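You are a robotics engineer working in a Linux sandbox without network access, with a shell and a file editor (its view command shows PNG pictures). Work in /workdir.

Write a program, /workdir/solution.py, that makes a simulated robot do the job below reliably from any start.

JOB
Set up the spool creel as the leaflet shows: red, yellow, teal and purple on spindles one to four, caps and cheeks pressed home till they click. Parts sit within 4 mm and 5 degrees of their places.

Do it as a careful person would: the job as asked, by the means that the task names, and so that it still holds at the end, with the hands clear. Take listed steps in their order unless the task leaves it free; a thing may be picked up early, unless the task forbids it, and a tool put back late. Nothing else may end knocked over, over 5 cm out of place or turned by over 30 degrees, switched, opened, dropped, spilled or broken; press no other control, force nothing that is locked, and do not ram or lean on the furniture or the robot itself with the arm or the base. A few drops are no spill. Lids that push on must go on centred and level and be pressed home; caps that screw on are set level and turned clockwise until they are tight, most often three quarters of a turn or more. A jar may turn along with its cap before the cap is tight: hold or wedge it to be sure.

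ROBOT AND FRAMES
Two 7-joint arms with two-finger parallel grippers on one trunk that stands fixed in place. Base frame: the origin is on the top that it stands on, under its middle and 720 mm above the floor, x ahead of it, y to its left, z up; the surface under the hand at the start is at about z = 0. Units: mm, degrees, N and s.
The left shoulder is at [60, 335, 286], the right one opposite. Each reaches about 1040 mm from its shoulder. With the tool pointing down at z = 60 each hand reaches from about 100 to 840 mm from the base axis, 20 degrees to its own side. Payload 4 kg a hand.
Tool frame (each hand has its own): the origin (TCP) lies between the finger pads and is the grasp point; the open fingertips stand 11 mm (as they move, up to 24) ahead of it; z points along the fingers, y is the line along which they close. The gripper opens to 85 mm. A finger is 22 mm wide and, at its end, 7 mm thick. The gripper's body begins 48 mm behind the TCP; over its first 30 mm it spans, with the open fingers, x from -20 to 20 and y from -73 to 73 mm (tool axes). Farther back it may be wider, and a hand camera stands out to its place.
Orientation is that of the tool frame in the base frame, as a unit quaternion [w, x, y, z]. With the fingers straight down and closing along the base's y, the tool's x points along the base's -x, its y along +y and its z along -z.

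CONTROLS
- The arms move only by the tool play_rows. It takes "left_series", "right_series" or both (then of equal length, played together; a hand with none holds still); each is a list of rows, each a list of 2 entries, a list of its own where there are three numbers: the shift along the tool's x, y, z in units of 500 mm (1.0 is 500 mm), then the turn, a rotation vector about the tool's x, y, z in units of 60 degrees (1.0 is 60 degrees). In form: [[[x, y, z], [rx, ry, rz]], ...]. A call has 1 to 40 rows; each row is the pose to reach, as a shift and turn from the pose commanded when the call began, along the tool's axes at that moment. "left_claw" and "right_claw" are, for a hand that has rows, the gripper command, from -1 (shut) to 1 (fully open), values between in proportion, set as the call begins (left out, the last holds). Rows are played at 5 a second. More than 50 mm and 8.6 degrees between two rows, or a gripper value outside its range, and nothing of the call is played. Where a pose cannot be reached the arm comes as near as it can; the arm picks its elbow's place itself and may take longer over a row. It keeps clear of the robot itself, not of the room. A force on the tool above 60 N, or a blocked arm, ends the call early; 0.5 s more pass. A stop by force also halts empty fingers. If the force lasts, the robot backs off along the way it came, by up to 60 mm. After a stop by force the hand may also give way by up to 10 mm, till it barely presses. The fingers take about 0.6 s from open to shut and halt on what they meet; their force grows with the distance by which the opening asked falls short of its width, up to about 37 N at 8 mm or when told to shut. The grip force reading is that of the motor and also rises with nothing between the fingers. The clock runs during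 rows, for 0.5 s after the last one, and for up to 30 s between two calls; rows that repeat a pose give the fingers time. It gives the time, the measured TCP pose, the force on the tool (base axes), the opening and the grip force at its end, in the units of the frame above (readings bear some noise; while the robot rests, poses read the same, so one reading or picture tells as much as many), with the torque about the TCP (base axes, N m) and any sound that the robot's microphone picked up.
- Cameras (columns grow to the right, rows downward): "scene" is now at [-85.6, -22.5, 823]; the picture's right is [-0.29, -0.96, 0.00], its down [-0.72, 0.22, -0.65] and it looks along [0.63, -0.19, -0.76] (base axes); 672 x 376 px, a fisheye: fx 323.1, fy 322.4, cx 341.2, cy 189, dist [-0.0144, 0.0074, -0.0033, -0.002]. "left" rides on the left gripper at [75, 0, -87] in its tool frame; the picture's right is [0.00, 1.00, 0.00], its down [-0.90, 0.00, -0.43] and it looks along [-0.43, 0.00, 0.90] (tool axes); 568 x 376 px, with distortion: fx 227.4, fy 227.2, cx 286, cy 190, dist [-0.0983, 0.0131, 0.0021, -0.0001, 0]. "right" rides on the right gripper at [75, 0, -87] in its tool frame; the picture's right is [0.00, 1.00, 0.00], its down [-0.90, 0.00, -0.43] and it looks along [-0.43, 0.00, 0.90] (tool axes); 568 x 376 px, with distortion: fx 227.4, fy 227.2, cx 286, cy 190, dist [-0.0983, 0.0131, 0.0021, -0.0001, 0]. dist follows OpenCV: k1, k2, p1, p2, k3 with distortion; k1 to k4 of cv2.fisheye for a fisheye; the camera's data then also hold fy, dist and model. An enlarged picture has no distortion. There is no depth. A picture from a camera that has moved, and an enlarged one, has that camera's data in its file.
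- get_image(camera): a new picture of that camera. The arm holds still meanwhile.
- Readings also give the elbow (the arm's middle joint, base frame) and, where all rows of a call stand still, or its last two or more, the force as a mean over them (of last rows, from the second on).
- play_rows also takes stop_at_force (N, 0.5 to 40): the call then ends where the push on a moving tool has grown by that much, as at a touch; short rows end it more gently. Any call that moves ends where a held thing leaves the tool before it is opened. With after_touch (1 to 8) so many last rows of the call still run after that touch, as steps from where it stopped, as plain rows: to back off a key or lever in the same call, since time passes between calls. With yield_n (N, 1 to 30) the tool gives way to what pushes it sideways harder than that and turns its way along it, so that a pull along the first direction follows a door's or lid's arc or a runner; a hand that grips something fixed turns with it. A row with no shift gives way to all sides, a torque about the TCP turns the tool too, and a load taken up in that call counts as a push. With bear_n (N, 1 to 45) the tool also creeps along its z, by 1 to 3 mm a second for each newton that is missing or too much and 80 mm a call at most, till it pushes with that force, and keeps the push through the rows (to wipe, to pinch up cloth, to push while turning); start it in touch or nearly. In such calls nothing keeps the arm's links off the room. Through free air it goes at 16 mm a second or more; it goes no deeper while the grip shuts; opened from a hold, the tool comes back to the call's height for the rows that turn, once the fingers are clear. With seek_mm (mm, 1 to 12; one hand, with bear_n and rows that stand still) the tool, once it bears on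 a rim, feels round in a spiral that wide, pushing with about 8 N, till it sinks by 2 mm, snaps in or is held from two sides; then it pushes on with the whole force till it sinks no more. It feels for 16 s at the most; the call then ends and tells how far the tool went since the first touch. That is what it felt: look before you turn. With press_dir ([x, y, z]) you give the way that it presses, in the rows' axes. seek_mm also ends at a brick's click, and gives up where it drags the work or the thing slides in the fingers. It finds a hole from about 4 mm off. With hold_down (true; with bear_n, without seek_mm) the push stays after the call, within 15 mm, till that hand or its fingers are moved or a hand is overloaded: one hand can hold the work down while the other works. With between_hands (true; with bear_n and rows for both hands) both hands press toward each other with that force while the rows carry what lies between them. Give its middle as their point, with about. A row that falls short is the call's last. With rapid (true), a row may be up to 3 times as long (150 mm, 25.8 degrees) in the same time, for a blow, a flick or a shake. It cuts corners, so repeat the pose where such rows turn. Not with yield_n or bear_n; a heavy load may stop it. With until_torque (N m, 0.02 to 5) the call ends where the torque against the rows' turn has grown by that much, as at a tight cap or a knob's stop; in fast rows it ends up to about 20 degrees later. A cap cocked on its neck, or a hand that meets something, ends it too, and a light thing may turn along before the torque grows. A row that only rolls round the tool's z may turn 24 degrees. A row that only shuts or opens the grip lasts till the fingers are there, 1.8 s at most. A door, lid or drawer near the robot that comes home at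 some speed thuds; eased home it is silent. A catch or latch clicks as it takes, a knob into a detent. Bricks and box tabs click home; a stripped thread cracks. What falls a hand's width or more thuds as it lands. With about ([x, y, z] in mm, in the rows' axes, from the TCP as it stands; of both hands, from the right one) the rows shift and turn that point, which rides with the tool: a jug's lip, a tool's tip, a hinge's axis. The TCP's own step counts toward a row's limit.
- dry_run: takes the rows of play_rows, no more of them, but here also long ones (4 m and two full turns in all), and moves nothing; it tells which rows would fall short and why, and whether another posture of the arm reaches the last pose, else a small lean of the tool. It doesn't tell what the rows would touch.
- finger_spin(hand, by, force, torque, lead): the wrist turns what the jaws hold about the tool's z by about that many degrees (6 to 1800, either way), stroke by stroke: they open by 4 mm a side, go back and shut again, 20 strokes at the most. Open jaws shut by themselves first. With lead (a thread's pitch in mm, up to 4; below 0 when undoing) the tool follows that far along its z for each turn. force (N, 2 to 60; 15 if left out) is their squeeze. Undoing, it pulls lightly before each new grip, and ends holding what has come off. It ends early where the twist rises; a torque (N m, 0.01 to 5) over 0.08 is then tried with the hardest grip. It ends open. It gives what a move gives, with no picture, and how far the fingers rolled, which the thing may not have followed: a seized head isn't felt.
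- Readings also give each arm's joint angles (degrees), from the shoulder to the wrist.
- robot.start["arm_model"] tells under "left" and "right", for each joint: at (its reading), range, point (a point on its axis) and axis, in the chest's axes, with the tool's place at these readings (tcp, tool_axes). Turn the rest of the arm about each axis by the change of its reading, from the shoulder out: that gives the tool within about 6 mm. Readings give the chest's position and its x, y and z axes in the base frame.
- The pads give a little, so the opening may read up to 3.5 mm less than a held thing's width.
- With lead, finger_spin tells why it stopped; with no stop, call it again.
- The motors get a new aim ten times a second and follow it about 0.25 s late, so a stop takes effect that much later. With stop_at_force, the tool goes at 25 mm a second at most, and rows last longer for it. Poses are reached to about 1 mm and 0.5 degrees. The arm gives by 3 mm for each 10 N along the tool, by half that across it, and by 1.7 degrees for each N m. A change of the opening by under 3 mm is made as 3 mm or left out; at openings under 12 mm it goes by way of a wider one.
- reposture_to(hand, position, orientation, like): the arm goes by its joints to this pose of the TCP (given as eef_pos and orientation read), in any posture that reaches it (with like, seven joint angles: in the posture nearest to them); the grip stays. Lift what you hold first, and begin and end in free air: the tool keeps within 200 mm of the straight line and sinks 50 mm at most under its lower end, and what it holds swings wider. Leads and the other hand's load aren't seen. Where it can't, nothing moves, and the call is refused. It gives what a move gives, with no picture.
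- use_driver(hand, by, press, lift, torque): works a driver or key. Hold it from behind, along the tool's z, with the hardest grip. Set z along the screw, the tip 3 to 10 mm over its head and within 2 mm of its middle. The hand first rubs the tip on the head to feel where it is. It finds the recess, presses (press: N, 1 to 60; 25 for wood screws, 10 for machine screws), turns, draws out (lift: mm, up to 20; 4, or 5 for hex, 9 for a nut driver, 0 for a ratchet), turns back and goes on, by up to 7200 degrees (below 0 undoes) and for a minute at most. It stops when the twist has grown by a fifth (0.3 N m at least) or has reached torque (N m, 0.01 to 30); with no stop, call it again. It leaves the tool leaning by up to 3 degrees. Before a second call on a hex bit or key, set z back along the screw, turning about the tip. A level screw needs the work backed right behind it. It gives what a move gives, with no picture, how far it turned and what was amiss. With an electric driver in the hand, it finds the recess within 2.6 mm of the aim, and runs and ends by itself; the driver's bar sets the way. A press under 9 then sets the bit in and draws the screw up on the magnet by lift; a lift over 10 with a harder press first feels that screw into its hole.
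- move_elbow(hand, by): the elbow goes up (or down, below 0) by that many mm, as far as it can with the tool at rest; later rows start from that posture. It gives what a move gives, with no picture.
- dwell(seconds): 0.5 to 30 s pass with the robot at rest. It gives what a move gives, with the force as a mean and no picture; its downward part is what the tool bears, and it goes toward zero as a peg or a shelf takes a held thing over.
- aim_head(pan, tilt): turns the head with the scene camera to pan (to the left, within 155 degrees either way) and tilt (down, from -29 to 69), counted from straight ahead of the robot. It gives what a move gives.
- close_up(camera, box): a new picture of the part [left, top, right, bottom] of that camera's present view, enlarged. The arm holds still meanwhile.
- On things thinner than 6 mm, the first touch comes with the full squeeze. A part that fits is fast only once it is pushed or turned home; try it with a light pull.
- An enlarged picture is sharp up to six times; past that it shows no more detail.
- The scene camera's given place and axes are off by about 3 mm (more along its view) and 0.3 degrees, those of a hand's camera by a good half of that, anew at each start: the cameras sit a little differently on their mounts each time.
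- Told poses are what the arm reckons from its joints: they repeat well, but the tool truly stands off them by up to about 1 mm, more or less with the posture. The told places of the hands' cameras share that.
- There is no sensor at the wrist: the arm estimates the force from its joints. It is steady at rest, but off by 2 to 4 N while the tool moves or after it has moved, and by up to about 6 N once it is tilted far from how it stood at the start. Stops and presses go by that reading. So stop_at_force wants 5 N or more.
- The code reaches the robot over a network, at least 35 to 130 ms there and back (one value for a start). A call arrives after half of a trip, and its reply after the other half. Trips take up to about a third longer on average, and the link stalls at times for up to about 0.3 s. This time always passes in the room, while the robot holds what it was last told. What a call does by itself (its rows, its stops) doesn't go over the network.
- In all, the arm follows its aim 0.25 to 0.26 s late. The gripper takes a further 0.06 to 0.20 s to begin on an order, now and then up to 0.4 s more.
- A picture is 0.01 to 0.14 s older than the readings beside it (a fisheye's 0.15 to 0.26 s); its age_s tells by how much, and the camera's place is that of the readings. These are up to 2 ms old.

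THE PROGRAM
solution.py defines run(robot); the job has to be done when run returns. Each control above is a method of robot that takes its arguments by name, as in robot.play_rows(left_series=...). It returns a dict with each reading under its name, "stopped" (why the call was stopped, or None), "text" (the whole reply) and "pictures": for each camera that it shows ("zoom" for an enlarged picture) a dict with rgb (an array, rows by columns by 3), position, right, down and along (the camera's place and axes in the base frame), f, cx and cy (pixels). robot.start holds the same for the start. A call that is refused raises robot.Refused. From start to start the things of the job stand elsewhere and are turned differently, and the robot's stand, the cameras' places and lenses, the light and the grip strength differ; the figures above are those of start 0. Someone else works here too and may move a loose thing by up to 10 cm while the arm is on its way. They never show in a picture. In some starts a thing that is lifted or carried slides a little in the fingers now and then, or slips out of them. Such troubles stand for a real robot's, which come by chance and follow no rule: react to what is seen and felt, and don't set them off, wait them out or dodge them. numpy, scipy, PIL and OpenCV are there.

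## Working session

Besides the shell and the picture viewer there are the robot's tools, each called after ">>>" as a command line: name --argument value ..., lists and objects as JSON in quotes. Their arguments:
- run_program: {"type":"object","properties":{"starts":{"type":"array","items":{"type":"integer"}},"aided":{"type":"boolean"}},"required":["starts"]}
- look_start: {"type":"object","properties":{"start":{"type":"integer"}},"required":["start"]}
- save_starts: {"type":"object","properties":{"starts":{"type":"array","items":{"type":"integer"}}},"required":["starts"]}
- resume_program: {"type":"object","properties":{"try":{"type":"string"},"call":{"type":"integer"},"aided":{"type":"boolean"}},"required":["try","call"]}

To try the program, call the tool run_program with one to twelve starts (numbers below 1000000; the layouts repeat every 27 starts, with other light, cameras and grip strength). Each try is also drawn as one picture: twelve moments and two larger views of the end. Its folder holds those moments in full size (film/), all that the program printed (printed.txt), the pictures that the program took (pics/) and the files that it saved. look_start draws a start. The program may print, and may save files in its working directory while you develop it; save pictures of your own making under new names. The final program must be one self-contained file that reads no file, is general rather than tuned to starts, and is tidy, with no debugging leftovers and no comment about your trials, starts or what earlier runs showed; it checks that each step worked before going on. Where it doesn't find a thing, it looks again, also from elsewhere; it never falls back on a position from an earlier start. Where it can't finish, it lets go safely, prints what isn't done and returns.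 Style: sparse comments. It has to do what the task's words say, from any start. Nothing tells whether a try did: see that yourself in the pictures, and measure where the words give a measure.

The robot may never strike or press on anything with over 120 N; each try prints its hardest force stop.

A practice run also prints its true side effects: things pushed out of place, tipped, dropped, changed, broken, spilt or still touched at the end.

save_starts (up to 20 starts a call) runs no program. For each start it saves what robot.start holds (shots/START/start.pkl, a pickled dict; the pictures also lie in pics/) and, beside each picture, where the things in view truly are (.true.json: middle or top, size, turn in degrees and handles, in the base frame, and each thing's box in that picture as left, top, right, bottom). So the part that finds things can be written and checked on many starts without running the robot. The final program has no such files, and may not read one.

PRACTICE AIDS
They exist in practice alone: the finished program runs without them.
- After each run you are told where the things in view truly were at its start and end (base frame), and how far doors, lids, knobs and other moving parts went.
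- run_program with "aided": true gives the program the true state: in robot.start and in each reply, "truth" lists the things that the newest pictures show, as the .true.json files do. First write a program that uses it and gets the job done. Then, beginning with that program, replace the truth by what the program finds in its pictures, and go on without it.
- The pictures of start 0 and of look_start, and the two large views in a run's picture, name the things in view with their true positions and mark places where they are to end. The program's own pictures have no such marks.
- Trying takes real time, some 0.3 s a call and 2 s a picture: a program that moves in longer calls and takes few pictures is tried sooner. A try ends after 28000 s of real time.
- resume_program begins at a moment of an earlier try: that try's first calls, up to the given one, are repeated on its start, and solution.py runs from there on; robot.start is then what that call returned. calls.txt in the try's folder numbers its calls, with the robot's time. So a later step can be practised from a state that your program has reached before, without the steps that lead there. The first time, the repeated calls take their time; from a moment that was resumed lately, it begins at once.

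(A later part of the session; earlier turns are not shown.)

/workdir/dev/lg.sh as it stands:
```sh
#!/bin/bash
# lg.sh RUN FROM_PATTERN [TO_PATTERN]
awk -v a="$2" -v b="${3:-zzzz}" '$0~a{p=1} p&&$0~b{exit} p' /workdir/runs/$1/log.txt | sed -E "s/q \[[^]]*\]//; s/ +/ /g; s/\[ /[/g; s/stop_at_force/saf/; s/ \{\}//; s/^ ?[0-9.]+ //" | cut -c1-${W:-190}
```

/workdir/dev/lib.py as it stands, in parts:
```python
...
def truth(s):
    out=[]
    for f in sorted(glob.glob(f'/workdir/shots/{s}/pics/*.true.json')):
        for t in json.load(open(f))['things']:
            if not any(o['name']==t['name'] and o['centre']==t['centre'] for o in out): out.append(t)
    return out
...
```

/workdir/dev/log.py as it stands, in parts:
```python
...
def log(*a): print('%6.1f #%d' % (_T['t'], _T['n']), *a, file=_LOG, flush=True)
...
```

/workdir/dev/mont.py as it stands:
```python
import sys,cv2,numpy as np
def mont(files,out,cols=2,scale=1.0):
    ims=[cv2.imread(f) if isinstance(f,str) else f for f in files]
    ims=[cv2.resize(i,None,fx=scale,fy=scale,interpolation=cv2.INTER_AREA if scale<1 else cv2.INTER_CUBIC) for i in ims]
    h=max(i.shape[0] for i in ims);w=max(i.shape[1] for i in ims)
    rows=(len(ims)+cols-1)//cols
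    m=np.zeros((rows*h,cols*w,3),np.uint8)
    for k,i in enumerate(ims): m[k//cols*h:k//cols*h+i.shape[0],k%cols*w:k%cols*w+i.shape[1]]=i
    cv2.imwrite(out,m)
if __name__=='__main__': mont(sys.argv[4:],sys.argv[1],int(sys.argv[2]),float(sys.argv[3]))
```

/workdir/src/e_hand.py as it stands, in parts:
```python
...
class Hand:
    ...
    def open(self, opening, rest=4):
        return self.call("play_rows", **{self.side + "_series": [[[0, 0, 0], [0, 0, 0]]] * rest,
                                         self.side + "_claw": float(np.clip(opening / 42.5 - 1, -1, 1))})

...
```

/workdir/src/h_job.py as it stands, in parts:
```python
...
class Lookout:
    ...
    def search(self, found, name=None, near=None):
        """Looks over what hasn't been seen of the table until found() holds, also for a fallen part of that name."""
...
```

View /tmp/m.png

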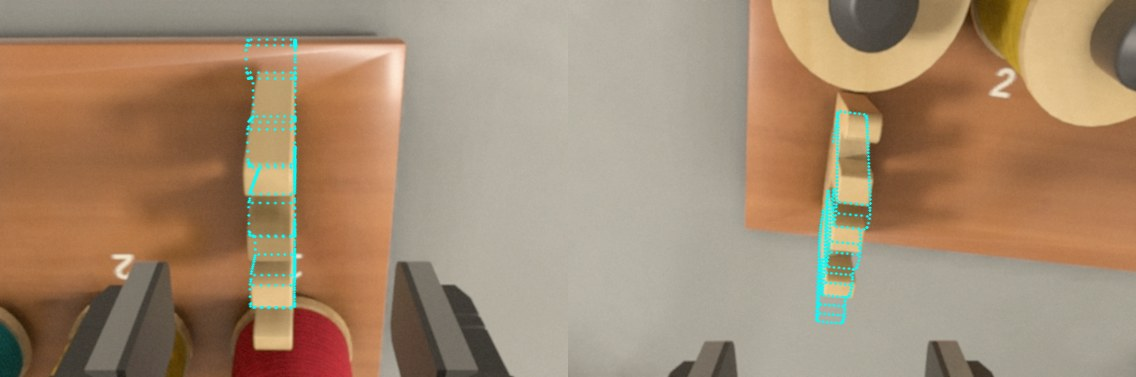

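```bash
cd /workdir && W=190 dev/lg.sh 019_start5 "#185 STEP" "#292 " | grep -v "repo \|ranked" | awk '!/FIND_FALLEN/' | cut -c1-190 | head -50; grep -c "take_stock" runs/019_start5/log.txt; grep -B3 -A3 REFUSED runs/019_start5/log.txt | cut -c1-170
```

```text
#185 STEP purple spool 
#185 TAKE purple spool 
#185 pick 0.3s (np.float64(7.9), 'right', [72.0, 41.0, -0.0, 72.0, -27.0, 70.0, 103.0], 'spin', -15, 'tilt', 25, 'w', 51.5)
#185 FETCH purple spool right 
#191 play r fetch 1 {'right_claw': 0.52} [112.1 240.4 197.7] F [2.3 -0.5 0.6] gap 64.8 0.1 
#192 take_stock 0.3s pur0.70@111,242,0 cap0.58@156,160,0 cap0.68@178,70,0 cap0.79@291,133,0 cap0.79@303,62,0 cap0.35@345,-100,0 cap0.29@71,289,0
#193 fit 59 fetch purple spool share 0.91 moved [-0.14 0.04 -0.47 -0. 0. 0. ] at [111.76 242.67 -0.57] 0.0 err [-0.24 -0.33 -0.57]
#194 play r fetch 8 [113.2 241.6 196.7] F [0. 0.8 1.6] gap 64.8 0.0 
#195 fit 60 fetch purple spool share 0.90 moved [0.03 0.06 -0.23 -0. -0. 0. ] at [111.78 242.73 -0.8 ] 0.0 err [-0.22 -0.27 -0.8 ]
#196 play r fetch 9 {'saf': 9} [113.3 241.7 196.9] F [0. 0.8 1.6] gap 64.8 0.1 
#196 !! fetch Lost the purple spool or something else is in the fingers' way
#196 RECOVER 
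#196 HUNT purple spool
#200 take_stock 0.3s cap0.78@156,161,0 cap0.71@178,70,0 cap0.67@305,65,0 cap0.26@-74,39,0 cap0.79@291,133,0 cap0.35@345,-100,0 cap0.29@71,289,0
#205 take_stock 0.1s cap0.78@156,161,0 cap0.71@178,70,0 cap0.67@305,65,0 cap0.26@-74,39,0 cap0.79@291,133,0 cap0.35@345,-100,0 cap0.29@71,289,0
#210 take_stock 0.4s cap0.77@294,137,0 cap0.74@306,66,0 cap0.72@157,161,0 cap0.74@178,70,0 cap0.22@-75,-120,0 cap0.26@-74,39,0 cap0.35@345,-100,0 cap0.29@71,289,0
#212 take_stock 0.1s cap0.77@294,137,0 cap0.74@306,66,0 cap0.72@157,161,0 cap0.74@178,70,0 cap0.22@-75,-120,0 cap0.26@-74,39,0 cap0.29@71,289,0
#217 take_stock 0.1s cap0.77@294,137,0 cap0.74@306,66,0 cap0.72@157,161,0 cap0.74@178,70,0 cap0.22@-75,-120,0 cap0.26@-74,39,0 cap0.29@71,289,0
#222 take_stock 0.1s cap0.77@294,137,0 cap0.74@306,66,0 cap0.72@157,161,0 cap0.74@178,70,0 cap0.22@-75,-120,0 cap0.26@-74,39,0 cap0.29@71,289,0
#227 take_stock 0.1s cap0.77@294,137,0 cap0.74@306,66,0 cap0.72@157,161,0 cap0.74@178,70,0 cap0.22@-75,-120,0 cap0.26@-74,39,0 cap0.29@71,289,0
#229 take_stock 0.6s cap0.36@231,-271,0 cap0.77@294,137,0 cap0.74@306,66,0 cap0.72@157,161,0 cap0.74@178,70,0 cap0.22@-75,-120,0 cap0.26@-74,39,0 cap0.29@71,289,0
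#238 take_stock 0.3s cap0.75@293,137,0 cap0.73@156,161,0 cap0.73@305,66,0 cap0.66@178,71,0 cap0.29@178,71,0 cap0.36@231,-271,0 cap0.22@-75,-120,0 cap0.26@-74,39,0 cap0.29@71,289,0
#243 take_stock 0.3s cap0.75@293,137,0 cap0.73@156,161,0 cap0.73@305,66,0 cap0.66@178,71,0 cap0.36@231,-271,0 cap0.22@-75,-120,0 cap0.26@-74,39,0 cap0.29@71,289,0
#245 take_stock 0.2s cap0.75@293,137,0 cap0.73@156,161,0 cap0.73@305,66,0 cap0.66@178,71,0 cap0.36@231,-271,0 cap0.22@-75,-120,0 cap0.26@-74,39,0 cap0.29@71,289,0
#247 take_stock 0.2s cap0.75@293,137,0 cap0.73@156,161,0 cap0.73@305,66,0 cap0.66@178,71,0 cap0.36@231,-271,0 cap0.22@-75,-120,0 cap0.26@-74,39,0 cap0.29@71,289,0
#252 take_stock 0.2s cap0.75@293,137,0 cap0.73@156,161,0 cap0.73@305,66,0 cap0.66@178,71,0 cap0.36@231,-271,0 cap0.22@-75,-120,0 cap0.26@-74,39,0 cap0.29@71,289,0
#257 take_stock 0.1s cap0.75@293,137,0 cap0.73@156,161,0 cap0.73@305,66,0 cap0.66@178,71,0 cap0.36@231,-271,0 cap0.22@-75,-120,0 cap0.26@-74,39,0 cap0.29@71,289,0
#259 take_stock 0.2s cap0.30@265,-233,0 cap0.75@293,137,0 cap0.73@156,161,0 cap0.73@305,66,0 cap0.66@178,71,0 cap0.36@231,-271,0 cap0.22@-75,-120,0 cap0.26@-74,39,0 cap0.29@71,289,0
#259 !! attempt Hiccup no purple spool is to be seen
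#259 RECOVER 
#261 take_stock 0.3s cap0.71@178,69,0 cap0.47@306,64,0 cap0.30@265,-233,0 cap0.75@293,137,0 cap0.73@156,161,0 cap0.36@231,-271,0 cap0.22@-75,-120,0 cap0.26@-74,39,0 cap0.29@71,289,0
#266 take_stock 0.4s cap0.25@185,-272,0 cap0.24@224,-283,0 cap0.71@178,69,0 cap0.47@306,64,0 cap0.30@265,-233,0 cap0.75@293,137,0 cap0.73@156,161,0 cap0.22@-75,-120,0 cap0.26@-74,39,0 cap0.2
#274 take_stock 0.5s cap0.85@157,161,0 cap0.76@306,66,0 cap0.72@294,137,0 cap0.75@179,70,0 cap0.25@185,-272,0 cap0.24@224,-283,0 cap0.30@265,-233,0 cap0.22@-75,-120,0 cap0.26@-74,39,0 cap0.2
#280 take_stock 0.5s cap0.37@273,-267,0 cap0.85@157,161,0 cap0.76@306,66,0 cap0.72@294,137,0 cap0.75@179,70,0 cap0.25@185,-272,0 cap0.24@224,-283,0 cap0.30@265,-233,0 cap0.22@-75,-120,0 cap0
#283 take_stock 0.4s pur0.54@112,242,0 cap0.74@178,70,0 cap0.73@157,160,0 cap0.37@273,-267,0 cap0.76@306,66,0 cap0.72@294,137,0 cap0.25@185,-272,0 cap0.24@224,-283,0 cap0.30@265,-233,0 cap0.
#283 TAKE purple spool 
#283 pick 0.4s (np.float64(8.0), 'right', [78.0, 40.0, -0.0, 69.0, -13.0, 70.0, -89.0], 'spin', 165, 'tilt', 12, 'w', 51.5)
#283 FETCH purple spool right 
#284 REFUSED reposture_to it found no way there; nothing moved
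#284 !! fetch Hiccup reposture_to was refused: it found no way there; nothing moved
#284 RECOVER 
#284 TAKE purple spool 
#284 pick 0.5s (np.float64(8.8), 'right', [81.0, 34.0, -0.0, 80.0, -9.0, 56.0, -136.0], 'spin', 120, 'tilt', 12, 'w', 51.5)
#284 FETCH purple spool right 
#287 play r fetch 1 {'right_claw': 0.52} [112. 241.5 198.4] F [-0.4 0.4 0.6] gap 64.8 0.0 
#288 take_stock 0.3s pur0.70@112,242,0 cap0.82@157,160,0 cap0.74@178,70,0 cap0.37@273,-267,0 cap0.76@306,66,0 cap0.72@294,137,0 cap0.25@185,-272,0 cap0.24@224,-283,0 cap0.30@265,-233,0 cap0.
#289 fit 152 fetch purple spool share 0.92 moved [0.07 0.05 -0.38 -0. -0. 0. ] at [112.54 242.7 -0.41] 0.0 err [0.54 -0.3 -0.41]
#290 play r fetch 8 [112.7 241.9 100.7] F [-0.1 0.4 0.4] gap 64.8 0.1 
#291 fit 153 fetch purple spool share 0.94 moved [0.07 -0.09 0.49 -0. -0. 0. ] at [112.61 242.61 0.08] 0.0 err [0.61 -0.39 0.08]
43
 551.2 #283 pick 0.4s (np.float64(8.0), 'right', [78.0, 40.0, -0.0, 69.0, -13.0, 70.0, -89.0], 'spin', 165, 'tilt', 12, 'w', 51.5)
 551.2 #283 FETCH purple spool  right   
 554.9 #284    repo r travel 0 {} [228.1 234.2 577.9] q [ 76  22   4  37  -2  89 -88] F [-1.1  0.6  1. ] gap 64.8 0.1  
 554.9 #284 REFUSED reposture_to it found no way there; nothing moved
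 554.9 #284 !! fetch Hiccup reposture_to was refused: it found no way there; nothing moved
 554.9 #284 RECOVER 
 554.9 #284 TAKE purple spool 
```

```bash
cd /workdir && W=190 dev/lg.sh 019_start8 "#25[0-9] play r fetch 2" "#447 " | grep -v "repo \|FIND_F\|RECOV\|TAKE\|FETCH\|HUNT" | awk '/#27[0-9] play|#2[89][0-9] |#3[0-2][0-9] /{next} {print}' | cut -c1-170 | head -64
```

```text
(no output)
```

```bash
cd /workdir && grep -E "^ *(195|196|194)[ .:]" runs/019_start5/calls.txt | cut -c1-300; W=170 dev/lg.sh 019_start5 "#196 HUNT" "#206 " | cut -c1-170| head -20; cat > /tmp/t.py <<'EOF'
from lib import *
import re
real,ghost=[],[]
for s in (0,5,6,7,8,9):
    try: tr=[t['centre'] for t in truth(s) if 'cap' in t['name']]
    except Exception as e: print(e); continue
    seen=set()
    for l in open(f'runs/019_start{s}/log.txt'):
        if 'take_stock' in l:
            n=int(re.search(r'#(\d+)',l)[1])
            for m in re.finditer(r'cap([\d.]+)@(-?\d+),(-?\d+),(-?\d+)',l):
                if m[0] in seen: continue
                seen.add(m[0]); p=np.array([float(m[2]),float(m[3])])
                ok=tr and min(np.linalg.norm(p-c[:2]) for c in tr)<9
                (real if ok else ghost).append((float(m[1]),s,n,*p.astype(int).tolist()))
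print('real',sorted(real)[:25]); print('ghost',sorted(ghost)[::-1][:30],len(ghost))
EOF
dev/py /tmp/t.py
```

```text
194 350.9 s play_rows
195 351.0 s close_up
196 352.1 s play_rows
#196 HUNT purple spool
#197 repo r travel 0 [141.7 170.6 240.7] F [-0.2 1.5 2. ] gap 64.8 0.1 
#198 repo r travel 0 [146. 191.8 338.8] F [0. 0.5 0.5] gap 64.8 0.1 
#199 repo r travel 0 [147.6 191.4 296.4] F [0.7 1.4 0.5] gap 64.8 0.1 
#200 take_stock 0.3s cap0.78@156,161,0 cap0.71@178,70,0 cap0.67@305,65,0 cap0.26@-74,39,0 cap0.79@291,133,0 cap0.35@345,-100,0 cap0.29@71,289,0
#200 FIND_FALLEN right purple spool 
#200 fit 61 ranked purple spool share 1.00 moved [-2.26 2.27 -3.63 1.28 1.96 0. ] at [109.73 244.27 -3.63] 0.0 err [-1.07 0.49 -3.66]
#200 fit 62 ranked purple spool share 0.31 moved [0.74 -12.74 -10.28 -0.75 -10.18 0.05] at [282.81 202.32 33.06] 30.6 err [200.41 -23.06 4.25]
#200 fit 63 ranked purple spool share 0.33 moved [1.27 -7.08 -5.9 2.41 0.29 0.01] at [241.73 200.35 32.53] -146.6 err [158.89 -23.28 -2.64]
#200 fit 64 ranked purple spool share 0.22 moved [-3.74 1.53 -10.85 -10.62 -7.77 -0.13] at [219.32 184.95 37.54] 70.3 err [115.31 -24.3 7.24]
#200 fit 65 ranked purple spool share 0.30 moved [-4.33 12.67 2.05 -0.11 0.34 0. ] at [257.28 266.26 38.13] -180.0 err [180.28 23.32 2.92]
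#200 fit 66 ranked purple spool share 0.42 moved [-5.66 13.06 -14.04 1.39 -14.36 0.04] at [204.02 266.65 39.46] -0.6 err [125.92 22.81 13.14]
#200 fit 67 ranked purple spool share 0.35 moved [1.08 3.75 -1.71 -4.83 -5.65 0.12] at [249.41 204.6 32.72] 9.6 err [171.62 -31.85 1.16]
#200 fit 68 ranked purple spool share 0.27 moved [-0.16 -2.01 0.52 0.7 -1.15 -0. ] at [281.17 267.23 33.96] -0.4 err [204.16 23.8 -0.34]
#200 fit 69 ranked purple spool share 0.42 moved [-6.27 -4.76 -4.67 6.57 2.49 -0.03] at [355.44 203.07 40.07] -14.6 err [210.29 -28.79 3.56]
#201 repo r swing 0 [465.4 11.8 665.4] F [-1.3 1.2 -0.5] gap 64.8 0.1 
#202 repo r swing 0 [319.4 -329.2 1005.8] F [-3.8 2.5 -1.8] gap 64.8 0.0 
#203 repo l swing 0 [367. 533.2 613.5] F [1.6 -1. -0.9] gap 58.8 0.1 
#204 repo l swing 0 [129.9 493.2 300.6] F [0.8 0.3 -0.6] gap 58.8 0.1 
#205 take_stock 0.1s cap0.78@156,161,0 cap0.71@178,70,0 cap0.67@305,65,0 cap0.26@-74,39,0 cap0.79@291,133,0 cap0.35@345,-100,0 cap0.29@71,289,0
real [(0.29, 5, 238, 178, 71), (0.31, 8, 175, 457, 136), (0.32, 5, 369, 178, 71), (0.39, 6, 224, 453, 310), (0.47, 5, 261, 306, 64), (0.48, 5, 42, 178, 71), (0.53, 0, 73, 525, 73), (0.54, 7, 103, 243, 393), (0.56, 6, 195, 201, 521), (0.56, 7, 24, 243, 393), (0.58, 5, 192, 156, 160), (0.58, 8, 251, 133, 224), (0.59, 6, 195, 179, 356), (0.59, 7, 70, 243, 393), (0.6, 0, 41, 268, 339), (0.6, 5, 42, 156, 161), (0.6, 7, 208, 230, 201), (0.61, 0, 9, 123, 24), (0.61, 0, 120, 121, 26), (0.61, 5, 22, 178, 70), (0.62, 6, 22, 454, 311), (0.62, 6, 165, 124, 107), (0.63, 6, 198, 202, 521), (0.64, 5, 132, 157, 161), (0.64, 5, 311, 178, 70)]
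ghost [(0.71, 7, 321, 217, 484), (0.69, 8, 261, 171, 302), (0.67, 8, 349, 170, 302), (0.65, 8, 398, 171, 302), (0.64, 8, 408, 171, 302), (0.62, 8, 360, 171, 302), (0.6, 8, 275, 172, 300), (0.58, 6, 9, 170, 341), (0.55, 8, 386, 171, 300), (0.54, 8, 415, 171, 303), (0.54, 8, 265, 172, 301), (0.53, 8, 374, 171, 301), (0.5, 7, 289, 219, 476), (0.49, 9, 1440, 428, -298), (0.49, 9, 844, 429, -298), (0.48, 7, 9, 385, 193), (0.45, 9, 1045, -73, -371), (0.45, 5, 484, 137, -265), (0.45, 5, 475, 188, -269), (0.45, 5, 475, 176, -268), (0.44, 9, 966, 512, -368), (0.41, 9, 1197, 669, -51), (0.41, 5, 502, 182, -270), (0.41, 5, 489, 218, -270), (0.4, 9, 1317, 425, -298), (0.39, 7, 170, 501, 182), (0.38, 9, 1338, 411, -158), (0.37, 5, 489, 237, -272), (0.37, 5, 280, 273, -267), (0.36, 9, 1338, 420, -212)] 102
```

```bash
cd /workdir && W=170 dev/lg.sh 019_start8 "#257 " "#447 " | grep -v "repo \|FIND_F\|RECOV\|TAKE\|FETCH\|HUNT" | awk '/^#27[0-9] play|^#2[89][0-9] |^#3[0-9][0-9] |^#40/{next} {print}' | cut -c1-170 | head -50; grep -B4 REFUSED runs/019_start8/log.txt | cut -c1-170
```

```text
#257 play r fetch 2 {'saf': 20} [137.1 224.8 41.1] F [0.2 0.5 0.3] gap 20.9 31.9 
#258 play r fetch 8 [136.5 224.7 117.4] F [-0.5 1. 0.5] gap 0.0 25.6 STOP stopped in row 5 (right hand): the held thing left the tool; the commanded pose is now the measu
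#258 !! fetch Lost the cap slipped out of the fingers
#259 play r rise 4 [136.5 224.6 163.8] F [0. 0. -0.5] gap 0.0 25.8 
#261 take_stock 0.2s cap0.69@171,302,0 cap0.72@452,312,0 cap0.73@577,123,0 cap0.25@247,-206,0
#261 pick 0.3s (np.float64(14.9), 'right', [74.0, 50.0, -0.0, 57.0, -12.0, 71.0, -100.0], 'spin', 150, 'tilt', 12, 'w', 21)
#264 play r fetch 1 {'right_claw': -0.2} [173.4 301.2 165.8] F [0.3 0.8 0.3] gap 34.0 0.1 
#265 take_stock 0.1s cap0.54@172,301,0 cap0.72@452,312,0 cap0.73@577,123,0 cap0.25@247,-206,0
#266 fit 75 fetch cap share 0.61 moved [0.01 -0.11 0.05 0. -0. -0. ] at [172.44 301.47 0.05] -0.0 err [1.44 -1.53 -0.05]
#267 play r fetch 9 [174.8 299.8 55.8] F [0. 1.2 1.6] gap 34.0 0.1 
#268 fit 76 fetch cap share 0.58 moved [0.01 -0.07 0.17 0. -0. 0. ] at [172.45 301.4 0.22] -0.0 err [1.45 -1.6 0.12]
#268 !! fetch Lost the cap doesn't show clearly
#269 play r rise 7 [175. 299.6 163.3] F [-0.5 1.1 0. ] gap 34.0 0.1 
#275 take_stock 0.1s cap0.60@172,300,0 cap0.72@452,312,0 cap0.73@577,123,0 cap0.25@247,-206,0
#275 pick 0.3s (np.float64(11.8), 'left', [35.0, 27.0, 45.0, 109.0, -23.0, 54.0, -24.0], 'spin', -135, 'tilt', 0, 'w', 21)
#278 take_stock 0.1s cap0.68@453,312,0 cap0.60@172,300,0 cap0.73@577,123,0 cap0.25@247,-206,0
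#279 fit 77 fetch cap share 0.93 moved [0.12 0.25 -0.04 -0. -0. -0. ] at [453.12 312.83 -0.07] 0.0 err [0.12 -0.17 -0.17]
#414 play r fetch 1 {'right_claw': -0.2} [172.1 299.7 165.9] F [-0.4 1.2 1. ] gap 34.0 0.1 
#415 take_stock 0.1s cap0.54@171,303,0 cap0.25@247,-206,0
#416 fit 89 fetch cap share 0.46 moved [-0.59 0.06 -0.02 -0. -0. -0. ] at [170.51 303.46 -0.01] -0.0 err [-0.49 0.46 -0.11]
#416 !! fetch Lost the cap doesn't show clearly
#422 take_stock 0.1s cap0.25@247,-206,0
#422 fit 90 ranked cap share 0.75 moved [-5.06 -0.73 2.23 -11.89 12.57 -0.21] at [170.94 299.23 2.23] -1.5 err [2.09 -1.75 1.68]
#422 fit 91 ranked cap share 0.67 moved [0.07 -0.41 -1.18 -5.43 -4.71 -0.03] at [164.82 299.55 10.33] 2.3 err [3.64 -2.51 1.14]
#422 fit 92 ranked cap share 0.82 moved [1.65 4.29 -0.81 -4.93 2.44 -0. ] at [164.49 298.28 8.75] -147.4 err [1.6 0.94 -1.67]
#422 fit 93 ranked cap share 0.74 moved [-4.89 3.34 2.29 5.58 10.34 -0.52] at [169.25 294.96 15.29] -119.9 err [3.93 -0.13 3.52]
#422 fit 94 ranked cap share 0.60 moved [-0.9 2.79 2.9 9.55 -1.29 0.03] at [173.21 292.87 11.3 ] 86.4 err [3.85 -0.37 1.52]
#422 fit 95 ranked cap share 0.88 moved [2.26 2.3 5.17 -0.72 -12.11 0.06] at [176.42 294.63 8.14] 120.7 err [0.48 -0.05 0.22]
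#422 fit 96 ranked cap share 0.79 moved [-8.1 -0.94 1.51 4.85 9.09 -0.16] at [183.82 296.54 18.5 ] -31.4 err [4.81 -0.87 6.94]
#422 fit 97 ranked cap share 0.72 moved [-3.84 -0.85 4.35 -4.13 6.2 -0.03] at [181.65 300.81 14.24] 2.3 err [0.84 -2.9 3.17]
#422 fit 98 ranked cap share 0.93 moved [0.79 -5.35 4.59 -4.62 -0.93 -0.02] at [178.01 307.3 9.61] -149.0 err [-1.13 -1.32 -0.23]
#422 fit 99 ranked cap share 0.89 moved [2.91 -2.84 3. 22.01 -2.83 0.92] at [177.05 307.45 7.49] -113.0 err [-1.75 -1.63 -2.06]
#422 fit 100 ranked cap share 0.57 moved [-2.59 -0.78 0.44 1.08 2.36 -0.06] at [175.22 309.52 12.99] 90.9 err [4.03 -3.37 2.58]
#422 fit 101 ranked cap share 0.66 moved [-4.22 -1.2 1.29 -4.14 4.28 -0. ] at [170.61 306.91 14.62] 122.1 err [5.15 -4.26 3.88]
#422 fit 102 ranked cap share 0.77 moved [1.25 1.15 -2.15 12.07 -3.45 0.41] at [166.05 307.04 9.15] -29.3 err [2.38 -2.58 -0.27]
#422 fit 103 ranked cap share 0.68 moved [4.85 2.76 0.56 12.95 3.36 0.33] at [-23.25 437.41 5.55] 77.8 err [-196.47 124.77 -5.03]
#425 fit 104 ranked cap share 0.91 moved [-0.71 -0.01 -0.54 -1.53 -3.47 -0.01] at [178.47 307.62 10.31] -145.6 err [-0.5 -1.2 1.07]
#425 fit 105 ranked cap share 0.91 moved [-2.81 0.78 -1.09 1.64 -2.02 -0. ] at [178.45 307.64 10.27] -125.1 err [-0.51 -1.2 1.06]
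#425 fit 106 ranked cap share 0.80 moved [-1.82 -1.11 -0.1 -1.97 -0.37 -0. ] at [177.62 294.78 9.91] 120.7 err [1.39 -0.09 2.04]
#425 fit 107 ranked cap share 0.84 moved [-3.01 -0.72 0.87 -1.47 3.39 0. ] at [165.72 298.25 11.72] -145.7 err [2.65 1.1 0.72]
#425 fit 108 ranked cap share 0.71 moved [7.21 3.33 5.9 2.35 1.47 0.01] at [178.11 296.54 10.42] -32.1 err [-0.63 -0.56 -1.39]
#425 fit 109 ranked cap share 0.71 moved [0.75 0.09 0.09 -0.33 -4.26 -0.02] at [166.22 307.02 8.41] -36.4 err [2.53 -2.52 -0.27]
#425 fit 110 ranked cap share 0.59 moved [-1.49 0.61 -0.49 -0.68 5.91 -0.03] at [169.37 299.77 1.96] -2.9 err [1.5 -1.13 1.12]
#425 fit 111 ranked cap share 0.80 moved [3.5 4.46 0.6 14.31 -1.45 -0.23] at [165.65 297.48 11.67] -116.4 err [2.17 0.76 0.25]
#425 fit 112 find_fallen cap share 0.91 moved [-0.02 -0.02 0.02 0. -0.09 0. ] at [178.43 307.64 10.29] -125.4 err [-0.53 -1.19 1.1 ]
#425 pick 0.2s none
#425 pick 0.1s none
#425 pick 0.1s none
#425 pick 0.1s (np.float64(33.8), 'right', [66.0, 49.0, -15.0, 60.0, -2.0, 67.0, 140.0], 'spin', 165, 'tilt', 90, 'w', 21)
#425 pick 0.3s (np.float64(26.9), 'left', [-38.0, 31.0, 0.0, 117.0, -5.0, 77.0, -4.0], 'spin', 180, 'tilt', 45, 'w', 21)
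 880.9 #439    play r fetch 8 {} [177.  299.4 170.9] q [ 66  50 -15  58  -3  69 141] F [-0.4  0.3 -0.3] gap 20.9 31.2  
 880.9 #440   fit 115 check_load* cap share 0.93 moved [ 0.17 -0.77  0.95 -0.05 -1.96 -0.  ] at [178.83 305.97 149.26] -38.9 err [-0.21 -1.78 -0.09]
 880.9 #440 SET_ASIDE right 
 885.6 #441    repo r travel 0 {} [389.9 339.7 434.3] q [63 46  2 22 -4 82 66] F [-1.5  0.6 -0.6] gap 20.3 31.8  
 885.6 #441 REFUSED reposture_to it found no way there; nothing moved
```

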